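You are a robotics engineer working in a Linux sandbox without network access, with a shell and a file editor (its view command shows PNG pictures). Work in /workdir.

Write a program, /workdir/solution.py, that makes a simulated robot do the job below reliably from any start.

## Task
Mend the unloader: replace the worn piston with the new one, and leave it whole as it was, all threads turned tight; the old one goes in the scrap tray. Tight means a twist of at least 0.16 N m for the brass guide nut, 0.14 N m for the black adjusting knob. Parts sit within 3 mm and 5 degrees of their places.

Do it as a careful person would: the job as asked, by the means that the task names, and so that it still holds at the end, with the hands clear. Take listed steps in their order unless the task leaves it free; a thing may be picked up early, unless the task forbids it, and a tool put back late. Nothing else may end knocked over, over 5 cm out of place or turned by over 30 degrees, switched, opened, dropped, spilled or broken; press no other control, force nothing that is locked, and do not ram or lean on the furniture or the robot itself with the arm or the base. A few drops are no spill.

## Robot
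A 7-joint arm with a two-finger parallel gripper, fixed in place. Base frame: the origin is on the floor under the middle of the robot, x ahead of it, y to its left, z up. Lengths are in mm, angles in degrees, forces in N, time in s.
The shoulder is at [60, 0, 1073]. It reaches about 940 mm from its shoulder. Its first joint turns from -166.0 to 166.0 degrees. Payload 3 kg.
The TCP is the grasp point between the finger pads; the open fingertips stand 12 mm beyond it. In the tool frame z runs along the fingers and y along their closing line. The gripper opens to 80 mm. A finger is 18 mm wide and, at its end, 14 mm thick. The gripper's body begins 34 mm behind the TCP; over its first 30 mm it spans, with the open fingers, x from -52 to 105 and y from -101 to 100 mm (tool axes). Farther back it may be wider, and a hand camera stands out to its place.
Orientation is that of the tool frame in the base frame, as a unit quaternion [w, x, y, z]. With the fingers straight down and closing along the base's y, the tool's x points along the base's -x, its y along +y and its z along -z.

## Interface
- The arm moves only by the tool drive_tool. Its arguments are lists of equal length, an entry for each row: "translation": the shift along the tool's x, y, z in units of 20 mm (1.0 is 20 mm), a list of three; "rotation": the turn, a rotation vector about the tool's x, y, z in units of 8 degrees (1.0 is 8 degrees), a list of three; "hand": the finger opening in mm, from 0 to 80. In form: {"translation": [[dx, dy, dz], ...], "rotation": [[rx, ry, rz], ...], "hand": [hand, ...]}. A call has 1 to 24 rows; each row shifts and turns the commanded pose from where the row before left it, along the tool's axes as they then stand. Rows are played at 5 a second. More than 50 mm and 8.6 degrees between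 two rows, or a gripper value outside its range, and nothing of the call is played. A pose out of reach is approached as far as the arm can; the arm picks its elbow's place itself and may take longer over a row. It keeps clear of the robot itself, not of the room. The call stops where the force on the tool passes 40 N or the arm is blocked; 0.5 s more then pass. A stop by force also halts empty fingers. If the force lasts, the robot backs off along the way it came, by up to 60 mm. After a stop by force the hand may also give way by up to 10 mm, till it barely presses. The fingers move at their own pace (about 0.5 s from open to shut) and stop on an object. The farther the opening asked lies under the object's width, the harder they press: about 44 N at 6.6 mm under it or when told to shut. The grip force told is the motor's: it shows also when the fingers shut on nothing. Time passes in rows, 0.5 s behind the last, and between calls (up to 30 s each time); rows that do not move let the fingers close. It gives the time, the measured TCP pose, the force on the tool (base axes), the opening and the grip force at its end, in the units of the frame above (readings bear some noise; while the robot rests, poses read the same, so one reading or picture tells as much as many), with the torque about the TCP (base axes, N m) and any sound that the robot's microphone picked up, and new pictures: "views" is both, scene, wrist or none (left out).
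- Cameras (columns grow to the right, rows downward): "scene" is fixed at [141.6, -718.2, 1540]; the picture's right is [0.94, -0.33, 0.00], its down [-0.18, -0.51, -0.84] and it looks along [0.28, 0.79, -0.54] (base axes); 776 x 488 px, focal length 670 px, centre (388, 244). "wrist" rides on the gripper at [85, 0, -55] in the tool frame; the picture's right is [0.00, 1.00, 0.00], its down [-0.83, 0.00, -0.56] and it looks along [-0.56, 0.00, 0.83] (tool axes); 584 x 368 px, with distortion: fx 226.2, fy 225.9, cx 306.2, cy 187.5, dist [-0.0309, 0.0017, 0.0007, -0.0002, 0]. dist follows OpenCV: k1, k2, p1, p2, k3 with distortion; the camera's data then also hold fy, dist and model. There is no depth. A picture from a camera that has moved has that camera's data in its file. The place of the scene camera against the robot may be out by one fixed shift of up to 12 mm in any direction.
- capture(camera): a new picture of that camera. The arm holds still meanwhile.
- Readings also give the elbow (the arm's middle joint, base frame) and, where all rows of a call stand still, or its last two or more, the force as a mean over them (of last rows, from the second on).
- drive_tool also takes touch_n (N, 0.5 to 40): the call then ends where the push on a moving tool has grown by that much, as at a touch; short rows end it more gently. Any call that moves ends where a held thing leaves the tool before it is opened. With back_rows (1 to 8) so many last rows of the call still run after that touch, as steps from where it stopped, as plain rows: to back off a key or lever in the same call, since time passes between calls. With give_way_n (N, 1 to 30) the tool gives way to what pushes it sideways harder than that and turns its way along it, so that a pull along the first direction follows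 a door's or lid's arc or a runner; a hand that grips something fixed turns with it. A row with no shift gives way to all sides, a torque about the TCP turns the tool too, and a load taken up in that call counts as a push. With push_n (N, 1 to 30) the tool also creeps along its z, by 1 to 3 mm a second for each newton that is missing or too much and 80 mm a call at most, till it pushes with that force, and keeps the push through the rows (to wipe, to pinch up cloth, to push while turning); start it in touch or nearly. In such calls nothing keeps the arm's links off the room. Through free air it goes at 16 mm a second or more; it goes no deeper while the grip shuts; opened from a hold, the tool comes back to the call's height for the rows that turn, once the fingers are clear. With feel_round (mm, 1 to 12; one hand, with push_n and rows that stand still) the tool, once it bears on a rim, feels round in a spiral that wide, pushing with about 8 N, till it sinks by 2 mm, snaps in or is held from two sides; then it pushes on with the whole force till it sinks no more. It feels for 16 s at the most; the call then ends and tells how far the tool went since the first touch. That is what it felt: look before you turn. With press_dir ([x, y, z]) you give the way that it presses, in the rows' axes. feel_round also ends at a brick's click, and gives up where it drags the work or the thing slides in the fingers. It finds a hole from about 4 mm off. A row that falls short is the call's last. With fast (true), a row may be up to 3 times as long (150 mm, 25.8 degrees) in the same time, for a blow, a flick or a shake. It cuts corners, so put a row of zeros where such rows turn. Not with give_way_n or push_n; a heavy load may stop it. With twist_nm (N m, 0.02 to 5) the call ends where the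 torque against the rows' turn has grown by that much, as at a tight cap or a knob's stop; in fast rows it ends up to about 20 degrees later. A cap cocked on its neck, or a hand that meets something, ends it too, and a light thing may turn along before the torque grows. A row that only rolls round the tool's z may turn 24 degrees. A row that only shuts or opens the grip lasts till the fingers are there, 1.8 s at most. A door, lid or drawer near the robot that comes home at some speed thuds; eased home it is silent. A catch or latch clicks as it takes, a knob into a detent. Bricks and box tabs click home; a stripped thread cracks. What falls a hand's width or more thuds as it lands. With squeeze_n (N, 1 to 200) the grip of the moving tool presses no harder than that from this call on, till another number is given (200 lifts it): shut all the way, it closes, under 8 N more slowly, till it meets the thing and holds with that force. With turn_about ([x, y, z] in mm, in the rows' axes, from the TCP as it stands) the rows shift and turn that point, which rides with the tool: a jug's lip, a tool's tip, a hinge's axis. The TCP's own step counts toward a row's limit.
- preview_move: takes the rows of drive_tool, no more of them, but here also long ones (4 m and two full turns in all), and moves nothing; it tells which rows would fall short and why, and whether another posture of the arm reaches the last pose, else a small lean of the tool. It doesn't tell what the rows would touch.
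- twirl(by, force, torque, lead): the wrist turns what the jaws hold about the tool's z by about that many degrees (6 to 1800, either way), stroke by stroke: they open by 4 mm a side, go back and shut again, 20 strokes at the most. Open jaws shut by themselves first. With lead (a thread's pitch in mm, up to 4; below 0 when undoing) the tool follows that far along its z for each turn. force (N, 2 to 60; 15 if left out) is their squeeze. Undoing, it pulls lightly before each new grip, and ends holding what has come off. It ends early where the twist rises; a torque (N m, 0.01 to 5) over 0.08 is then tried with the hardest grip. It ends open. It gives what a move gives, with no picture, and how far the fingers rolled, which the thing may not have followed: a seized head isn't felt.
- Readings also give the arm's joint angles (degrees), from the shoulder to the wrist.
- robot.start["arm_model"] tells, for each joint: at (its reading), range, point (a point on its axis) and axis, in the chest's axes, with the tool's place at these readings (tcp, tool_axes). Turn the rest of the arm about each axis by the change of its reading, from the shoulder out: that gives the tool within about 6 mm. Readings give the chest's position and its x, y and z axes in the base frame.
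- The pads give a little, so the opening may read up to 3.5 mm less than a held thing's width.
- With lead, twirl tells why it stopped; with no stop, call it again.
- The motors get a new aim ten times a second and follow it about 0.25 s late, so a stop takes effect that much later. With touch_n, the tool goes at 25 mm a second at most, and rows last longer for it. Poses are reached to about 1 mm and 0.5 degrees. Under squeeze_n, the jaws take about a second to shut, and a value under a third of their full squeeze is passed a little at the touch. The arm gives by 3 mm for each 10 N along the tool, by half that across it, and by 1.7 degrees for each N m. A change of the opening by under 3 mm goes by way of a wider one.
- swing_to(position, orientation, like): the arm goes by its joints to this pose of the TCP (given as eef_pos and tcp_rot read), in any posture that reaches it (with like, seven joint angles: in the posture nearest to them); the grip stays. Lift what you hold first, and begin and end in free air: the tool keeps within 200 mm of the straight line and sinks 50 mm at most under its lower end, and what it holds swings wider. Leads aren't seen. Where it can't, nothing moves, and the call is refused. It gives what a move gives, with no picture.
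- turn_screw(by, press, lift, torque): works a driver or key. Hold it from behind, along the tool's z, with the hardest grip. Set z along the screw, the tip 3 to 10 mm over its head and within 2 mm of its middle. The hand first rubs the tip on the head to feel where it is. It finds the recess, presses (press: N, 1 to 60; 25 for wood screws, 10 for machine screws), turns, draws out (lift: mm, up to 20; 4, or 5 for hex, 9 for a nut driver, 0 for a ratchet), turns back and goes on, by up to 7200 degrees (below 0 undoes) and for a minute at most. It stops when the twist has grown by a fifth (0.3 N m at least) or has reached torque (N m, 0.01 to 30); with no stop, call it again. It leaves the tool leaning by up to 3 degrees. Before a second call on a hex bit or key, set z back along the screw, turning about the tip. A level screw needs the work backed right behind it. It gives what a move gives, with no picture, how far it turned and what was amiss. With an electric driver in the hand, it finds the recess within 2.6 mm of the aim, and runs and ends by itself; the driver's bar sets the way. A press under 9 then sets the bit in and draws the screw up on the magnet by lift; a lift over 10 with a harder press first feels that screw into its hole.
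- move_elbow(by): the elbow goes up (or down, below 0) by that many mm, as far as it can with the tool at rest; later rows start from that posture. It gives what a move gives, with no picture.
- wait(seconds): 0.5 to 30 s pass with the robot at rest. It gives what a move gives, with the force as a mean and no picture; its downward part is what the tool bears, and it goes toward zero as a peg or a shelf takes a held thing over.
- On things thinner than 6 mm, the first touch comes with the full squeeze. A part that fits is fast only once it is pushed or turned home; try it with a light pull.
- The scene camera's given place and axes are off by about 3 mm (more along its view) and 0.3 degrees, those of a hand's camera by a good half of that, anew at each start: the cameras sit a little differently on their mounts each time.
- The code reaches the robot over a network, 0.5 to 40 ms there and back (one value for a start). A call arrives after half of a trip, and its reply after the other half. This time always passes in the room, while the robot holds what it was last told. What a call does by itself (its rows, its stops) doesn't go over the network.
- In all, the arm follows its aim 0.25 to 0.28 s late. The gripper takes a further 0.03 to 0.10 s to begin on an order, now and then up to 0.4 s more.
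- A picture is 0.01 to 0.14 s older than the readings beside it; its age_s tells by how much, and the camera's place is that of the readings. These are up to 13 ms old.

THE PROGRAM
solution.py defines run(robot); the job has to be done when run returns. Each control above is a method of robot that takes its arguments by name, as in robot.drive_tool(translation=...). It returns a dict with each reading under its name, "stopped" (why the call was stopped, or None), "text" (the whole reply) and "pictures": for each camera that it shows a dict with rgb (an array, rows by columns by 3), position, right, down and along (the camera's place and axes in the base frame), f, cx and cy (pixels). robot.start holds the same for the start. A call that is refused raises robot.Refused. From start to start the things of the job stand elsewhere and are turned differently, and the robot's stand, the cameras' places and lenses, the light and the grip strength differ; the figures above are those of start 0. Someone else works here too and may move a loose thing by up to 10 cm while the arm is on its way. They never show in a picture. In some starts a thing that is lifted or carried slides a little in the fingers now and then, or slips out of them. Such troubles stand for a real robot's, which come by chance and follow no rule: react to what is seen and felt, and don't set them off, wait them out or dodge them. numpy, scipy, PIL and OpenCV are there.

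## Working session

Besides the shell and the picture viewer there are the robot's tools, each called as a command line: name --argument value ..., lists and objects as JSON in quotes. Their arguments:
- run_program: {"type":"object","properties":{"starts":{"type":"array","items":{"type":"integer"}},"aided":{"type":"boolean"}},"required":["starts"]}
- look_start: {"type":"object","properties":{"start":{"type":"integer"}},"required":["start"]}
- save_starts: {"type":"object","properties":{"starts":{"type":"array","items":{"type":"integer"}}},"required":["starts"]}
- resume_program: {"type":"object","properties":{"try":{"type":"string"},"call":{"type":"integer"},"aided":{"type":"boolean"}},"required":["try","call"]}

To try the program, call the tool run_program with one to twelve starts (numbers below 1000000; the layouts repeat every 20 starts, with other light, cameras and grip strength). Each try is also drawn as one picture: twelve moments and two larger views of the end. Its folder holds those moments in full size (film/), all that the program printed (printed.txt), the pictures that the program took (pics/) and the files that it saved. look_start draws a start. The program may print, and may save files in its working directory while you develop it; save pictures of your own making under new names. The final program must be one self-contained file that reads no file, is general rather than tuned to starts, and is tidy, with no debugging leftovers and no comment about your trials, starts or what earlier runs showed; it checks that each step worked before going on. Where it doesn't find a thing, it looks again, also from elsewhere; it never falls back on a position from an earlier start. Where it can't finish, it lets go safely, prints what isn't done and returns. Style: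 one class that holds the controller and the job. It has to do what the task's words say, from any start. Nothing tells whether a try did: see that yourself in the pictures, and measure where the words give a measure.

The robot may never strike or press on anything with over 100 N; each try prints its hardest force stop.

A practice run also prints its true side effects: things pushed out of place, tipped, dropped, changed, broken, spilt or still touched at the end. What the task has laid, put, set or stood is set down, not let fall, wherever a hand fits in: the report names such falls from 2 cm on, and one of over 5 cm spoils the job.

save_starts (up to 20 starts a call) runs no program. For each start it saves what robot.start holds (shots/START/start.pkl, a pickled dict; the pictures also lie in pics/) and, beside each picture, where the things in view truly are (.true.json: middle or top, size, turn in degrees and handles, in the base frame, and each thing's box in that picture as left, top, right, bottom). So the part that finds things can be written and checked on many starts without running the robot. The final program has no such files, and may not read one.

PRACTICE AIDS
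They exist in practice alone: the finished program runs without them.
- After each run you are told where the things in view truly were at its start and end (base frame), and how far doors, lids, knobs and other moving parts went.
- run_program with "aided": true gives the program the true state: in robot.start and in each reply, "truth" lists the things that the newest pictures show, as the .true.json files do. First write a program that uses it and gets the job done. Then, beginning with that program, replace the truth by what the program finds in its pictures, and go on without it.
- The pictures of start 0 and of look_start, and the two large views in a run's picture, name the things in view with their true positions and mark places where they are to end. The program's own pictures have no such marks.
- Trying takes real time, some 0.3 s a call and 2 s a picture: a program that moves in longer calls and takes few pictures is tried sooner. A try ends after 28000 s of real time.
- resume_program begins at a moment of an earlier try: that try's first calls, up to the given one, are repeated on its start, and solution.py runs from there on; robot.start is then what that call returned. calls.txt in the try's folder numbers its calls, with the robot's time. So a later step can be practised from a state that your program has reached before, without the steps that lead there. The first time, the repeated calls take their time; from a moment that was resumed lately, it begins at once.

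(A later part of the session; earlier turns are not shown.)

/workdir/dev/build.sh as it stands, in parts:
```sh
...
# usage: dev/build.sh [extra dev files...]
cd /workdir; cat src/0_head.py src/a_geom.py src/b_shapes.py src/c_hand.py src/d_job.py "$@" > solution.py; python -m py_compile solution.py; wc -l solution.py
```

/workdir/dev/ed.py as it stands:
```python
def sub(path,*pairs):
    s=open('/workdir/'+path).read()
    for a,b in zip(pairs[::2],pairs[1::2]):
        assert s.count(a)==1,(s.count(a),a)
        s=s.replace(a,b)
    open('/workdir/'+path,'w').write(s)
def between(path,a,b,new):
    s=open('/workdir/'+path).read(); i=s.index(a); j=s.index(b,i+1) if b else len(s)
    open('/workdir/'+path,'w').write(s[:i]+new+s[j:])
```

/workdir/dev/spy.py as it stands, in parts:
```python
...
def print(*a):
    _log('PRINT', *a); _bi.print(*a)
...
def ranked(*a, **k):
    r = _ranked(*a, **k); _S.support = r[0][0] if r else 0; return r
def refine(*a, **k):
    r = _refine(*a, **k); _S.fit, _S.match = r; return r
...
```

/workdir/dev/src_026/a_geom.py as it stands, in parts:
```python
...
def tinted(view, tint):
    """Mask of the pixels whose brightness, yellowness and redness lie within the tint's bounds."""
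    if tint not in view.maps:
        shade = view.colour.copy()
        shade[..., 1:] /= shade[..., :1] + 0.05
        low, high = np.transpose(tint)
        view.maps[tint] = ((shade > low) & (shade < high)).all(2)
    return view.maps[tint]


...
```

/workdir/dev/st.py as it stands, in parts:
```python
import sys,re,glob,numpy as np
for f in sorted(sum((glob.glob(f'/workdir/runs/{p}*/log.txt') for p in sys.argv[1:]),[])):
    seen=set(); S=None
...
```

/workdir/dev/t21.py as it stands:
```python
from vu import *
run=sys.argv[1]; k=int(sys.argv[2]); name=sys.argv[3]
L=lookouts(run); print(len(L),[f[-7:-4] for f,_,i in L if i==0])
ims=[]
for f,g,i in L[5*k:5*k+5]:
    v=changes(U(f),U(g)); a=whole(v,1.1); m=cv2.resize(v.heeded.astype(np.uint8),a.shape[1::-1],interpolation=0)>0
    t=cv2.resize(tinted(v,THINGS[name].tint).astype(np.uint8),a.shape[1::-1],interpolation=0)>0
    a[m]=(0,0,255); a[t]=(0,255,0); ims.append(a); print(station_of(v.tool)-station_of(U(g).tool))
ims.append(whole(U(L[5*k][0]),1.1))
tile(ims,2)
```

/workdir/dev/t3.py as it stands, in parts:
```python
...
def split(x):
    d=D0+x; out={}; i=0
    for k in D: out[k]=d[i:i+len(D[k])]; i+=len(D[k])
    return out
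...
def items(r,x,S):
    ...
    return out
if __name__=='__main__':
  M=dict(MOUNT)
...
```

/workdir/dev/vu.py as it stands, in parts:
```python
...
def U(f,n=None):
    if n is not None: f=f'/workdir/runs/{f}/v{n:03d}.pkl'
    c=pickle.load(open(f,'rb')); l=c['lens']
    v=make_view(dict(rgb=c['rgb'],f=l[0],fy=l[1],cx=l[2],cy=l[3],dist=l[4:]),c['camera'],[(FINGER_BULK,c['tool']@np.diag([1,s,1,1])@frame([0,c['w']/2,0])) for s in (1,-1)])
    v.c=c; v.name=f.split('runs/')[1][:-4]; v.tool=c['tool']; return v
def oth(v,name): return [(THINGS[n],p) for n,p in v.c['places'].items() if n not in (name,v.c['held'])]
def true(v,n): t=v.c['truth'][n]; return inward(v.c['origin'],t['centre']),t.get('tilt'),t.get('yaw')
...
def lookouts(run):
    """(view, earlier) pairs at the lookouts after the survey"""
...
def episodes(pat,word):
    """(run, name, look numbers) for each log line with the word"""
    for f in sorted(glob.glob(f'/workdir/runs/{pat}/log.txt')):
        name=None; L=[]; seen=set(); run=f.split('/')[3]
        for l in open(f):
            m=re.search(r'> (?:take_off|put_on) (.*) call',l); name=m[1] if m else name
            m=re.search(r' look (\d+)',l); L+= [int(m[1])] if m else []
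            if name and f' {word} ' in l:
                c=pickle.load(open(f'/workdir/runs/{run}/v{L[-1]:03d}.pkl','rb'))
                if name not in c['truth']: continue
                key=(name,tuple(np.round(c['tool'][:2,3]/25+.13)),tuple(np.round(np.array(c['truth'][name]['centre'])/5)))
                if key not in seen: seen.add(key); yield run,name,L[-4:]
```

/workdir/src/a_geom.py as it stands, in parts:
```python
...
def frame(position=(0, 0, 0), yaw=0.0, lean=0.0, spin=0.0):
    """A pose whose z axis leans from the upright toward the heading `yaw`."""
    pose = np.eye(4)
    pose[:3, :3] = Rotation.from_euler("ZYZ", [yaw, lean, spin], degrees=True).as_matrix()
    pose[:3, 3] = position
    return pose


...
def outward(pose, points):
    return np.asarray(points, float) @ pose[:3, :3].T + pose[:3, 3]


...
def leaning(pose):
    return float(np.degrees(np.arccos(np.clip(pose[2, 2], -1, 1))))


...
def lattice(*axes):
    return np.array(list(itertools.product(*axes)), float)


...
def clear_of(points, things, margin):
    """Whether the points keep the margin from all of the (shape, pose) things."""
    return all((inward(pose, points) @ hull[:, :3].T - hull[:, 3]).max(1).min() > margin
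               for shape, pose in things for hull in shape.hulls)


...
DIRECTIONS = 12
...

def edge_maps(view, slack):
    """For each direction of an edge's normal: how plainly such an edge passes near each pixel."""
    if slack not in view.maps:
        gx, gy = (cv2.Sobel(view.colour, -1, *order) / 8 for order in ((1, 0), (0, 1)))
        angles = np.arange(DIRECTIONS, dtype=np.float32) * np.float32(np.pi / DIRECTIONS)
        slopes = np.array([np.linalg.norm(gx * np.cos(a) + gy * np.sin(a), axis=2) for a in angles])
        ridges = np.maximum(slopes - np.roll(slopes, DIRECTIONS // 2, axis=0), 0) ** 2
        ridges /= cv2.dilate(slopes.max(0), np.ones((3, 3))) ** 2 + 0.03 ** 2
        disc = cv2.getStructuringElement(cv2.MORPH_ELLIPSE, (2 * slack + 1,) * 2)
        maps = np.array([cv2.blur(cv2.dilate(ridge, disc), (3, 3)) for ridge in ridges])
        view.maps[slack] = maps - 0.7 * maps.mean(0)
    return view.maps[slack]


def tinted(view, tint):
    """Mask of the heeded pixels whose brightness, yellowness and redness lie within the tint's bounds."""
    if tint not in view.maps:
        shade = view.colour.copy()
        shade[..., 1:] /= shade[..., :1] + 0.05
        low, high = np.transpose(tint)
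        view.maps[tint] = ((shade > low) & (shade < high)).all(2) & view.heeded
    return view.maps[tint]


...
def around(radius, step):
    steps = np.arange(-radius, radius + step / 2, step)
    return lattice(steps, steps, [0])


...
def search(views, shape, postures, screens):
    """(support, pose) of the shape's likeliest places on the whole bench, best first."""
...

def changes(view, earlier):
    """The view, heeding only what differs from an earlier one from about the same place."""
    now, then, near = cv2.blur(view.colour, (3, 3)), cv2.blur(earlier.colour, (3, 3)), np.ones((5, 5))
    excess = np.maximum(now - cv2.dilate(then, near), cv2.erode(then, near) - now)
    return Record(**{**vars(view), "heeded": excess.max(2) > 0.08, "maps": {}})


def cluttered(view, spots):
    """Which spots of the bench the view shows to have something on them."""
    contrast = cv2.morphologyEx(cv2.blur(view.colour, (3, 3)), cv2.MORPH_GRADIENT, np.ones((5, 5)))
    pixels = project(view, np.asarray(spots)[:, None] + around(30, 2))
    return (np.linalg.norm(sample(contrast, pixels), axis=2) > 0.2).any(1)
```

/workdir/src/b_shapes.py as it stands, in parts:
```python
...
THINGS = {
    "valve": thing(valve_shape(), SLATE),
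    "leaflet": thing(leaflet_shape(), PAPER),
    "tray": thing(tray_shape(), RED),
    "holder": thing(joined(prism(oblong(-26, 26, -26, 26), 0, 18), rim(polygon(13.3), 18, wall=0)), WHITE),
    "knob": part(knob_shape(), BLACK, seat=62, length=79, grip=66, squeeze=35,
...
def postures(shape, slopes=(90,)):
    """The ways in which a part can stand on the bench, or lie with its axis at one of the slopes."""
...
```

View /workdir/pics/v.png

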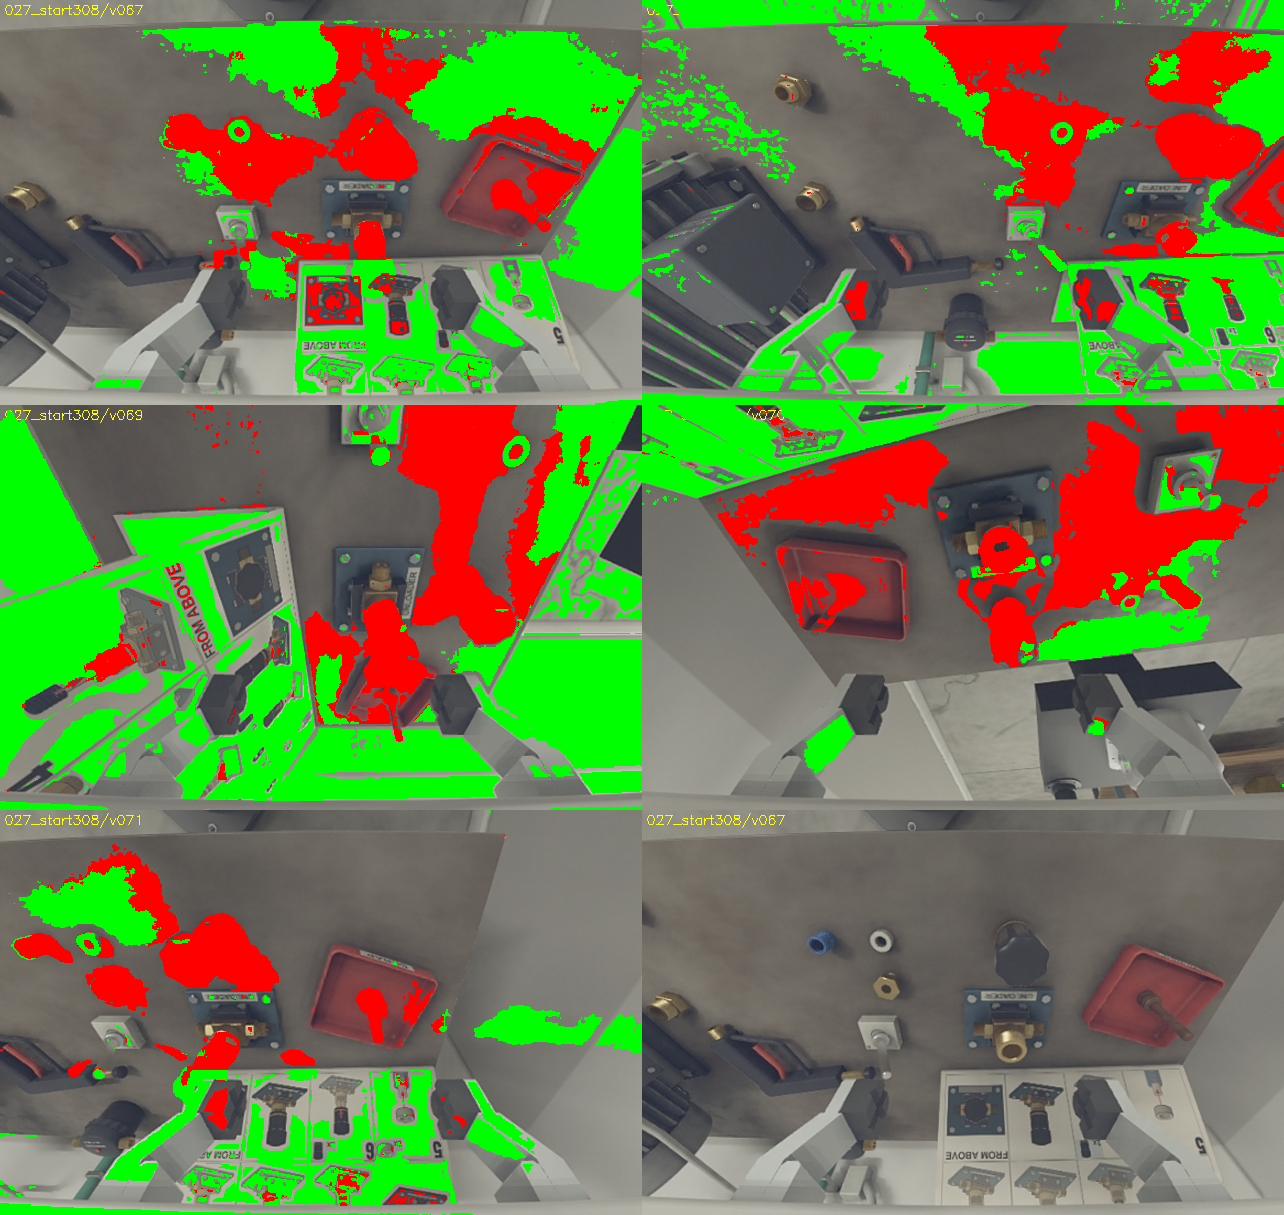

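```bash
cd /workdir/dev; cp -r ../src src_028; cat > t22.py <<'E'
from vu import *
import multiprocessing as mp
def cases(pats):
    out=[]
    for f in sorted(sum((glob.glob(f'/workdir/runs/{p}*/log.txt') for p in pats),[])):
        run=f.split('/')[3]; names={}; name=None
        for l in open(f):
            m=re.search(r'> (?:take_off|put_on) (.*) call',l); name=m[1] if m else name
            m=re.search(r' look (\d+)',l)
            if m: names[int(m[1])]=name
        G={}
        for a,b,i in lookouts(run):
            c=pickle.load(open(a,'rb')); n=names[int(a[-7:-4])]
            if n in c['truth'] and not c['held']: G.setdefault((n,tuple(np.round(np.array(c['truth'][n]['centre'])/15))),{}).setdefault(i,(a,b))
        out+=[(run,k[0],list(v.values())) for k,v in G.items()]
    return out
def one(case):
    run,name,L=case
    views=[changes(U(a),U(b)) for a,b in L]; t=true(views[-1],name); sh=THINGS[name]; t0=time.process_time()
    R=search(views,sh,postures(sh),oth(views[0],name))
    good=[s for s,p in R if np.linalg.norm((outward(p,sh.middle)-t[0])[:2])<22]; bad=[(s,outward(p,sh.middle).round()) for s,p in R if np.linalg.norm((outward(p,sh.middle)-t[0])[:2])>40]
    return f"{run} {name:12} n={len(L)} true {t[0].round()} {t[1]} good {max(good or [0]):.2f} bad {bad[0][0] if bad else 0:.2f} {bad[0][1] if bad else ''} {time.process_time()-t0:.0f}s"+(' <<<<' if not good or bad and bad[0][0]>0.7*max(good) else '')
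if __name__=='__main__':
    cv2.setNumThreads(1)
    with mp.Pool(2) as P:
        for r in P.imap(one,cases(sys.argv[1:])): print(r)
E
python - <<'E'
from ed import *
between('src/a_geom.py','def edge_maps(','def tinted(','''def ridges(view):
    """For each direction of an edge's normal: how plainly such an edge runs through each heeded pixel."""
    gx, gy = (cv2.Sobel(view.colour, -1, *order) / 8 for order in ((1, 0), (0, 1)))
    angles = np.arange(DIRECTIONS, dtype=np.float32) * np.float32(np.pi / DIRECTIONS)
    slopes = np.array([np.linalg.norm(gx * np.cos(a) + gy * np.sin(a), axis=2) for a in angles])
    excess = np.maximum(slopes - np.roll(slopes, DIRECTIONS // 2, axis=0), 0) ** 2
    return view.heeded * excess / (cv2.dilate(slopes.max(0), np.ones((3, 3))) ** 2 + 0.03 ** 2)


def widened(maps, slack):
    disc = cv2.getStructuringElement(cv2.MORPH_ELLIPSE, (2 * slack + 1,) * 2)
    return np.array([cv2.blur(cv2.dilate(layer, disc), (3, 3)) for layer in maps])


def changes(view, earlier):
    """The view, heeding only the edges that an earlier one from about the same place lacks."""
    return Record(**{**vars(view), "heeded": ridges(view) > 2 * widened(ridges(earlier), 3), "maps": {}})


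def edge_maps(view, slack):
    if slack not in view.maps:
        maps = widened(ridges(view), slack)
        view.maps[slack] = maps - 0.7 * maps.mean(0)
    return view.maps[slack]


''')
between('src/a_geom.py','def changes(view, earlier):\n    """The view, heeding only what differs','def cluttered','')
sub('src/a_geom.py','.all(2) & view.heeded','.all(2)','Mask of the heeded pixels','Mask of the pixels')
E
OMP_NUM_THREADS=1 OPENBLAS_NUM_THREADS=1 python t22.py 026 027
```

```text
026_start300 worn piston  n=2 true [119. 208.  10.] 95 good 0.15 bad 0.13 [-18.  -3.  46.] 9s <<<<
026_start301 spring       n=1 true [-47. -89.  14.] 0 good 0.43 bad 0.00  1s
026_start301 new piston   n=2 true [ 110. -157.   10.] 95 good 0.20 bad 0.11 [-123. -156.   46.] 32s
026_start302 spring       n=1 true [  37. -112.   11.] 90 good 0.37 bad 0.00  1s
026_start303 knob         n=1 true [-121.    0.   39.] 0 good 0.31 bad 0.05 [26. 34. 25.] 15s
026_start303 worn piston  n=5 true [-88. 203.  50.] 0 good 0.22 bad 0.08 [-131.  315.   12.] 21s
026_start303 new piston   n=1 true [  21. -156.   24.] 90 good 0.28 bad 0.19 [-124. -156.   46.] 18s
026_start304 collar       n=1 true [-66. -87.   5.] 0 good 0.52 bad 0.00 [97.  9. 13.] 4s
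026_start304 new piston   n=2 true [ 11. -90.  46.] 0 good 0.24 bad 0.15 [119. 135.  12.] 36s
026_start305 knob         n=1 true [-118.    0.   39.] 0 good 0.31 bad 0.13 [139. -34.  25.] 15s
026_start305 nut          n=1 true [ -53. -145.   11.] 0 good 0.35 bad 0.01 [40. 34. 15.] 3s
026_start305 new piston   n=1 true [ 76. -71.  10.] 95 good 0.30 bad 0.25 [116.  32.  12.] 19s <<<<
026_start305 nut          n=1 true [ -26. -171.   11.] 0 good 0.22 bad 0.07 [ 18. 238.  15.] 4s
026_start305 nut          n=1 true [ -57. -137.   11.] 180 good 0.35 bad 0.00 [ 28. 253.  15.] 3s
026_start306 worn piston  n=5 true [-156.   30.   10.] 95 good 0.16 bad 0.06 [-178.   -7.   12.] 23s
026_start307 collar       n=1 true [-100. -131.    5.] 0 good 0.51 bad 0.18 [105.  44.  13.] 4s
026_start307 new piston   n=1 true [ 23. -91.  13.] 89 good 0.31 bad 0.00  19s
027_start308 spring       n=5 true [ -72. -211.   11.] 90 good 0.25 bad 0.00 [ 15. -28.  11.] 4s
027_start308 nut          n=5 true [ -62. -161.   11.] 0 good 0.37 bad 0.00 [-33. -32.  15.] 13s
027_start308 new piston   n=5 true [  21. -174.   53.] 24 good 0.00 bad 0.05 [118. -60.  12.] 75s <<<<
027_start309 new piston   n=5 true [  61. -108.   10.] 95 good 0.31 bad 0.06 [130. 170.  12.] 73s
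027_start310 new piston   n=5 true [ -16. -188.   24.] 90 good 0.19 bad 0.05 [-119. -161.   46.] 71s
027_start311 knob         n=5 true [-121.    4.   39.] 0 good 0.36 bad 0.03 [-150.   42.   25.] 64s
027_start311 spring       n=5 true [-47. -95.  14.] 0 good 0.42 bad 0.00  4s
027_start311 nut          n=5 true [ -66. -156.   11.] 0 good 0.37 bad 0.00 [-31. -32.  15.] 12s
027_start311 new piston   n=5 true [ 110. -133.   10.] 95 good 0.15 bad 0.05 [-122. -155.   46.] 70s
027_start311 new piston   n=5 true [-131. -234.   10.] 95 good 0.24 bad 0.13 [-104. -202.   12.] 71s
027_start312 spring       n=5 true [-122. -278.   14.] 0 good 0.23 bad 0.00 [  46. -410.   11.] 3s
027_start312 worn piston  n=5 true [-173.    8.   10.] 95 good 0.16 bad 0.06 [-129. -149.   12.] 23s
027_start313 knob         n=5 true [-308.    9. -683.] 180 good 0.00 bad 0.02 [59. 25. 25.] 54s <<<<
```

```bash
cd /workdir/dev; python - <<'E'
from ed import *
between('src/a_geom.py','def changes(','def edge_maps','''def changes(view, earlier):
    """The view, heeding only what lies near an edge that an earlier one from about the same place lacks."""
    fresh = (ridges(view) - 2 * widened(ridges(earlier), 3)).max(0)
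    return Record(**{**vars(view), "heeded": widened([fresh], 4)[0] > 0.4, "maps": {}})


''')
sub('src/a_geom.py','< high)).all(2)','< high)).all(2) & view.heeded','Mask of the pixels','Mask of the heeded pixels')
E
OMP_NUM_THREADS=1 OPENBLAS_NUM_THREADS=1 python t22.py 026 027 | grep "n=[25]"; python t21.py 027_start308 2 "new piston"
```

```text
026_start300 worn piston  n=2 true [119. 208.  10.] 95 good 0.19 bad 0.15 [-18.  -3.  46.] 4s <<<<
026_start301 new piston   n=2 true [ 110. -157.   10.] 95 good 0.25 bad 0.11 [-123. -156.   46.] 6s
026_start303 worn piston  n=5 true [-88. 203.  50.] 0 good 0.22 bad 0.08 [-131.  315.   12.] 12s
026_start304 new piston   n=2 true [ 11. -90.  46.] 0 good 0.26 bad 0.15 [119. 135.  12.] 6s
026_start306 worn piston  n=5 true [-156.   30.   10.] 95 good 0.15 bad 0.06 [-178.   -7.   12.] 10s
027_start308 spring       n=5 true [ -72. -211.   11.] 90 good 0.25 bad 0.00  3s
027_start308 nut          n=5 true [ -62. -161.   11.] 0 good 0.38 bad 0.01 [53. 45. 15.] 8s
027_start308 new piston   n=5 true [  21. -174.   53.] 24 good 0.00 bad 0.06 [118. -60.  12.] 14s <<<<
027_start309 new piston   n=5 true [  61. -108.   10.] 95 good 0.32 bad 0.06 [133. 151.  12.] 15s
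027_start310 new piston   n=5 true [ -16. -188.   24.] 90 good 0.19 bad 0.06 [108. -65.  12.] 15s
027_start311 knob         n=5 true [-121.    4.   39.] 0 good 0.36 bad 0.04 [-122.  -51.   25.] 15s
027_start311 spring       n=5 true [-47. -95.  14.] 0 good 0.43 bad 0.00  4s
027_start311 nut          n=5 true [ -66. -156.   11.] 0 good 0.37 bad 0.00 [42. 43. 15.] 9s
027_start311 new piston   n=5 true [ 110. -133.   10.] 95 good 0.19 bad 0.05 [116. -85.  12.] 14s
027_start311 new piston   n=5 true [-131. -234.   10.] 95 good 0.24 bad 0.06 [110. 134.  12.] 16s
027_start312 spring       n=5 true [-122. -278.   14.] 0 good 0.23 bad 0.00  3s
027_start312 worn piston  n=5 true [-173.    8.   10.] 95 good 0.16 bad 0.05 [-15. -19.  46.] 11s
027_start313 knob         n=5 true [-308.    9. -683.] 180 good 0.00 bad 0.01 [-245.    7.   25.] 9s <<<<
75 ['025', '049', '067', '090', '107', '122', '143', '164', '176', '197', '209', '230', '251', '272', '293']
[ 1.4  -1.3  -0.1   0.11 -0.11]
[-0.4   1.2  -0.1   0.11 -0.23]
[-0.    1.6  -0.2   0.   -0.08]
[-0.2   0.3  -0.7   0.23  0.  ]
[ 0.2   0.   -1.2   0.11 -0.23]
```

View /workdir/pics/v.png

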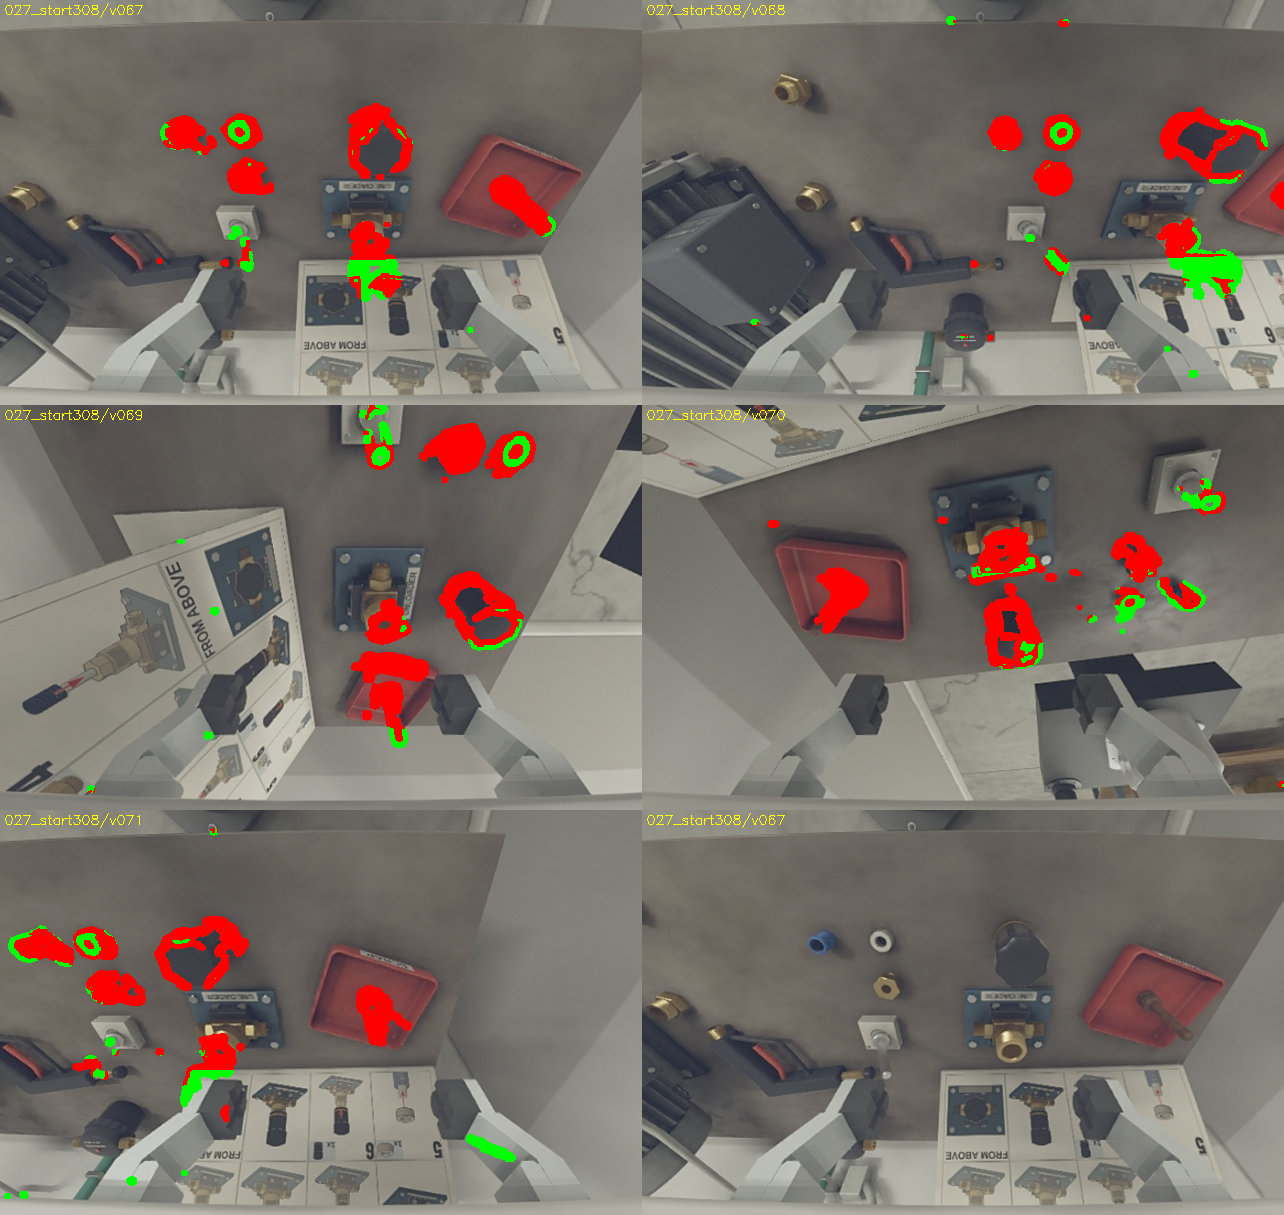

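```bash
cd /workdir/dev; cat > t23.py <<'E'
from vu import *
import multiprocessing as mp
def cases(pats):
    out=[]
    for f in sorted(sum((glob.glob(f'/workdir/runs/{p}*/log.txt') for p in pats),[])):
        run=f.split('/')[3]; LK=lookouts(run); L=[]; seen=set()
        for l in open(f):
            m=re.search(r' look (\d+)',l); L+=[int(m[1])] if m else []
            m=re.search(r'study (.*?) \[(.*?)\].* -> .* TRUE \[(.*?)\] tilt',l)
            if m:
                p,t=(np.array(s.split(),float) for s in (m[2],m[3])); key=(m[1],tuple((p/30).round()),tuple((t/10).round()))
                if key not in seen: seen.add(key); out.append((run,m[1],p,L[-3:],[(a,b) for a,b,_ in LK if int(a[-7:-4])<L[-3]][-5:]))
    return out
def one(case):
    run,name,(x,y),N,LK=case
    wide=[changes(U(a),U(b)) for a,b in LK]; views=[U(run,n) for n in N]; t=true(views[-1],name); shape=THINGS[name]; screens=oth(views[0],name)
    poses = frame([x, y, 0]) @ postures(shape, (30, 60, 90, 120))
    shifts = lattice(range(-20, 21, 4), range(-20, 21, 4), range(0, 140 if np.hypot(x, y) < 30 else 25, 6))
    fits = [refine(views, shape, pose, [5, 5, 5, 20, 20, 20, 20], screens)[0] for _, pose in ranked(views, shape, poses, shifts, 2, screens)[:12]]
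    R=[(a,ranked(wide,shape,[p],around(1,1),1,screens)[0][0],p) for a,p in ranked(views, shape, fits, around(0, 1), 1, screens)]
    a,b,p=max(R,key=lambda r:r[0]*max(r[1],0)); q=outward(p,shape.middle)
    return f"{run} {name:12} close {a:.2f} wide {b:.2f} gm {np.sqrt(max(a*b,0)):.2f} {q.round()} {leaning(p):.0f} clear {clear_of([q],screens,-7)} "+('OK' if np.linalg.norm(q-t[0])<8 else f'false; true {t[0].round()} {t[1]}')
if __name__=='__main__':
    cv2.setNumThreads(1)
    with mp.Pool(2) as P:
        for r in P.imap(one,cases(sys.argv[1:])): print(r)
E
OMP_NUM_THREADS=1 OPENBLAS_NUM_THREADS=1 python t23.py 027
```

```text
027_start308 spring       close 0.36 wide 0.24 gm 0.30 [ -73. -211.   10.] 94 clear True OK
027_start308 nut          close 0.48 wide 0.38 gm 0.43 [ -62. -161.   11.] 1 clear True OK
027_start308 new piston   close 0.22 wide 0.03 gm 0.08 [126. -42.  25.] 94 clear True false; true [  21. -174.   53.] 24
027_start308 new piston   close 0.19 wide 0.03 gm 0.08 [114.  48.  10.] 95 clear True false; true [  21. -174.   53.] 24
027_start308 new piston   close 0.04 wide 0.02 gm 0.03 [-12.  -2.  63.] 121 clear True false; true [  21. -174.   53.] 24
027_start308 new piston   close 0.20 wide 0.05 gm 0.11 [  24. -172.   53.] 29 clear True OK
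027_start308 new piston   close 0.22 wide 0.03 gm 0.08 [117.  58.  10.] 86 clear True false; true [  21. -174.   53.] 24
027_start308 new piston   close 0.24 wide 0.01 gm 0.05 [122. -66.  40.] 61 clear True false; true [  20. -174.   53.] 24
027_start308 new piston   close 0.28 wide 0.02 gm 0.07 [132. -45.  29.] 90 clear True false; true [  20. -174.   53.] 24
027_start308 new piston   close 0.17 wide 0.06 gm 0.10 [116.  49.  13.] 85 clear True false; true [  20. -174.   53.] 24
027_start308 new piston   close 0.31 wide 0.05 gm 0.13 [-44.   5.  10.] 90 clear True false; true [  20. -174.   53.] 24
027_start309 new piston   close 0.37 wide 0.34 gm 0.36 [  61. -108.   10.] 95 clear True OK
027_start310 new piston   close 0.28 wide 0.25 gm 0.26 [ -20. -187.   25.] 89 clear True OK
027_start310 new piston   close 0.22 wide 0.02 gm 0.07 [112.  44.  12.] 83 clear True false; true [ -16. -188.   24.] 90
027_start310 new piston   close 0.05 wide 0.01 gm 0.02 [ 6. 11. 94.] 178 clear True false; true [ -16. -188.   24.] 90
027_start310 new piston   close 0.17 wide 0.16 gm 0.17 [  -0. -182.   10.] 86 clear True false; true [ -16. -188.   24.] 90
027_start311 knob         close 0.35 wide 0.36 gm 0.36 [-121.    4.   39.] 1 clear True OK
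027_start311 spring       close 0.50 wide 0.42 gm 0.46 [-48. -95.  14.] 1 clear True OK
027_start311 nut          close 0.47 wide 0.37 gm 0.42 [ -66. -155.   11.] 2 clear True OK
027_start311 new piston   close 0.30 wide 0.18 gm 0.23 [ 111. -133.   14.] 89 clear True OK
027_start311 new piston   close 0.47 wide 0.28 gm 0.36 [-131. -233.   10.] 95 clear True OK
027_start312 spring       close 0.50 wide 0.23 gm 0.34 [-122. -279.   14.] 1 clear True OK
027_start312 worn piston  close 0.17 wide 0.16 gm 0.17 [-174.    8.   10.] 95 clear True OK
027_start312 worn piston  close 0.15 wide 0.16 gm 0.16 [ 0. -1. 47.] 178 clear False false; true [-173.    8.   10.] 95
027_start312 worn piston  close 0.14 wide 0.15 gm 0.15 [ 1.  1. 47.] 178 clear False false; true [-173.    8.   10.] 95
027_start312 worn piston  close 0.07 wide 0.00 gm 0.00 [  28. -196.   43.] 28 clear True false; true [-173.    8.   10.] 95
027_start312 worn piston  close 0.16 wide 0.17 gm 0.17 [-2.  0. 47.] 176 clear False false; true [-173.    8.   10.] 95
027_start313 knob         close 0.03 wide 0.00 gm 0.00 [-266. -188.   42.] 89 clear True false; true [-308.    9. -683.] 180
027_start313 knob         close 0.04 wide 0.00 gm 0.01 [-264.   16.   27.] 90 clear True false; true [-308.    9. -683.] 180
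027_start313 knob         close 0.24 wide 0.00 gm 0.02 [ 1. -4. 24.] 83 clear False false; true [-308.    9. -683.] 180
027_start313 knob         close 0.07 wide 0.00 gm 0.00 [  21. -193.   26.] 84 clear True false; true [-308.    9. -683.] 180
027_start313 knob         close 0.09 wide 0.00 gm 0.00 [-263.  119.   39.] 91 clear True false; true [-308.    9. -683.] 180
```

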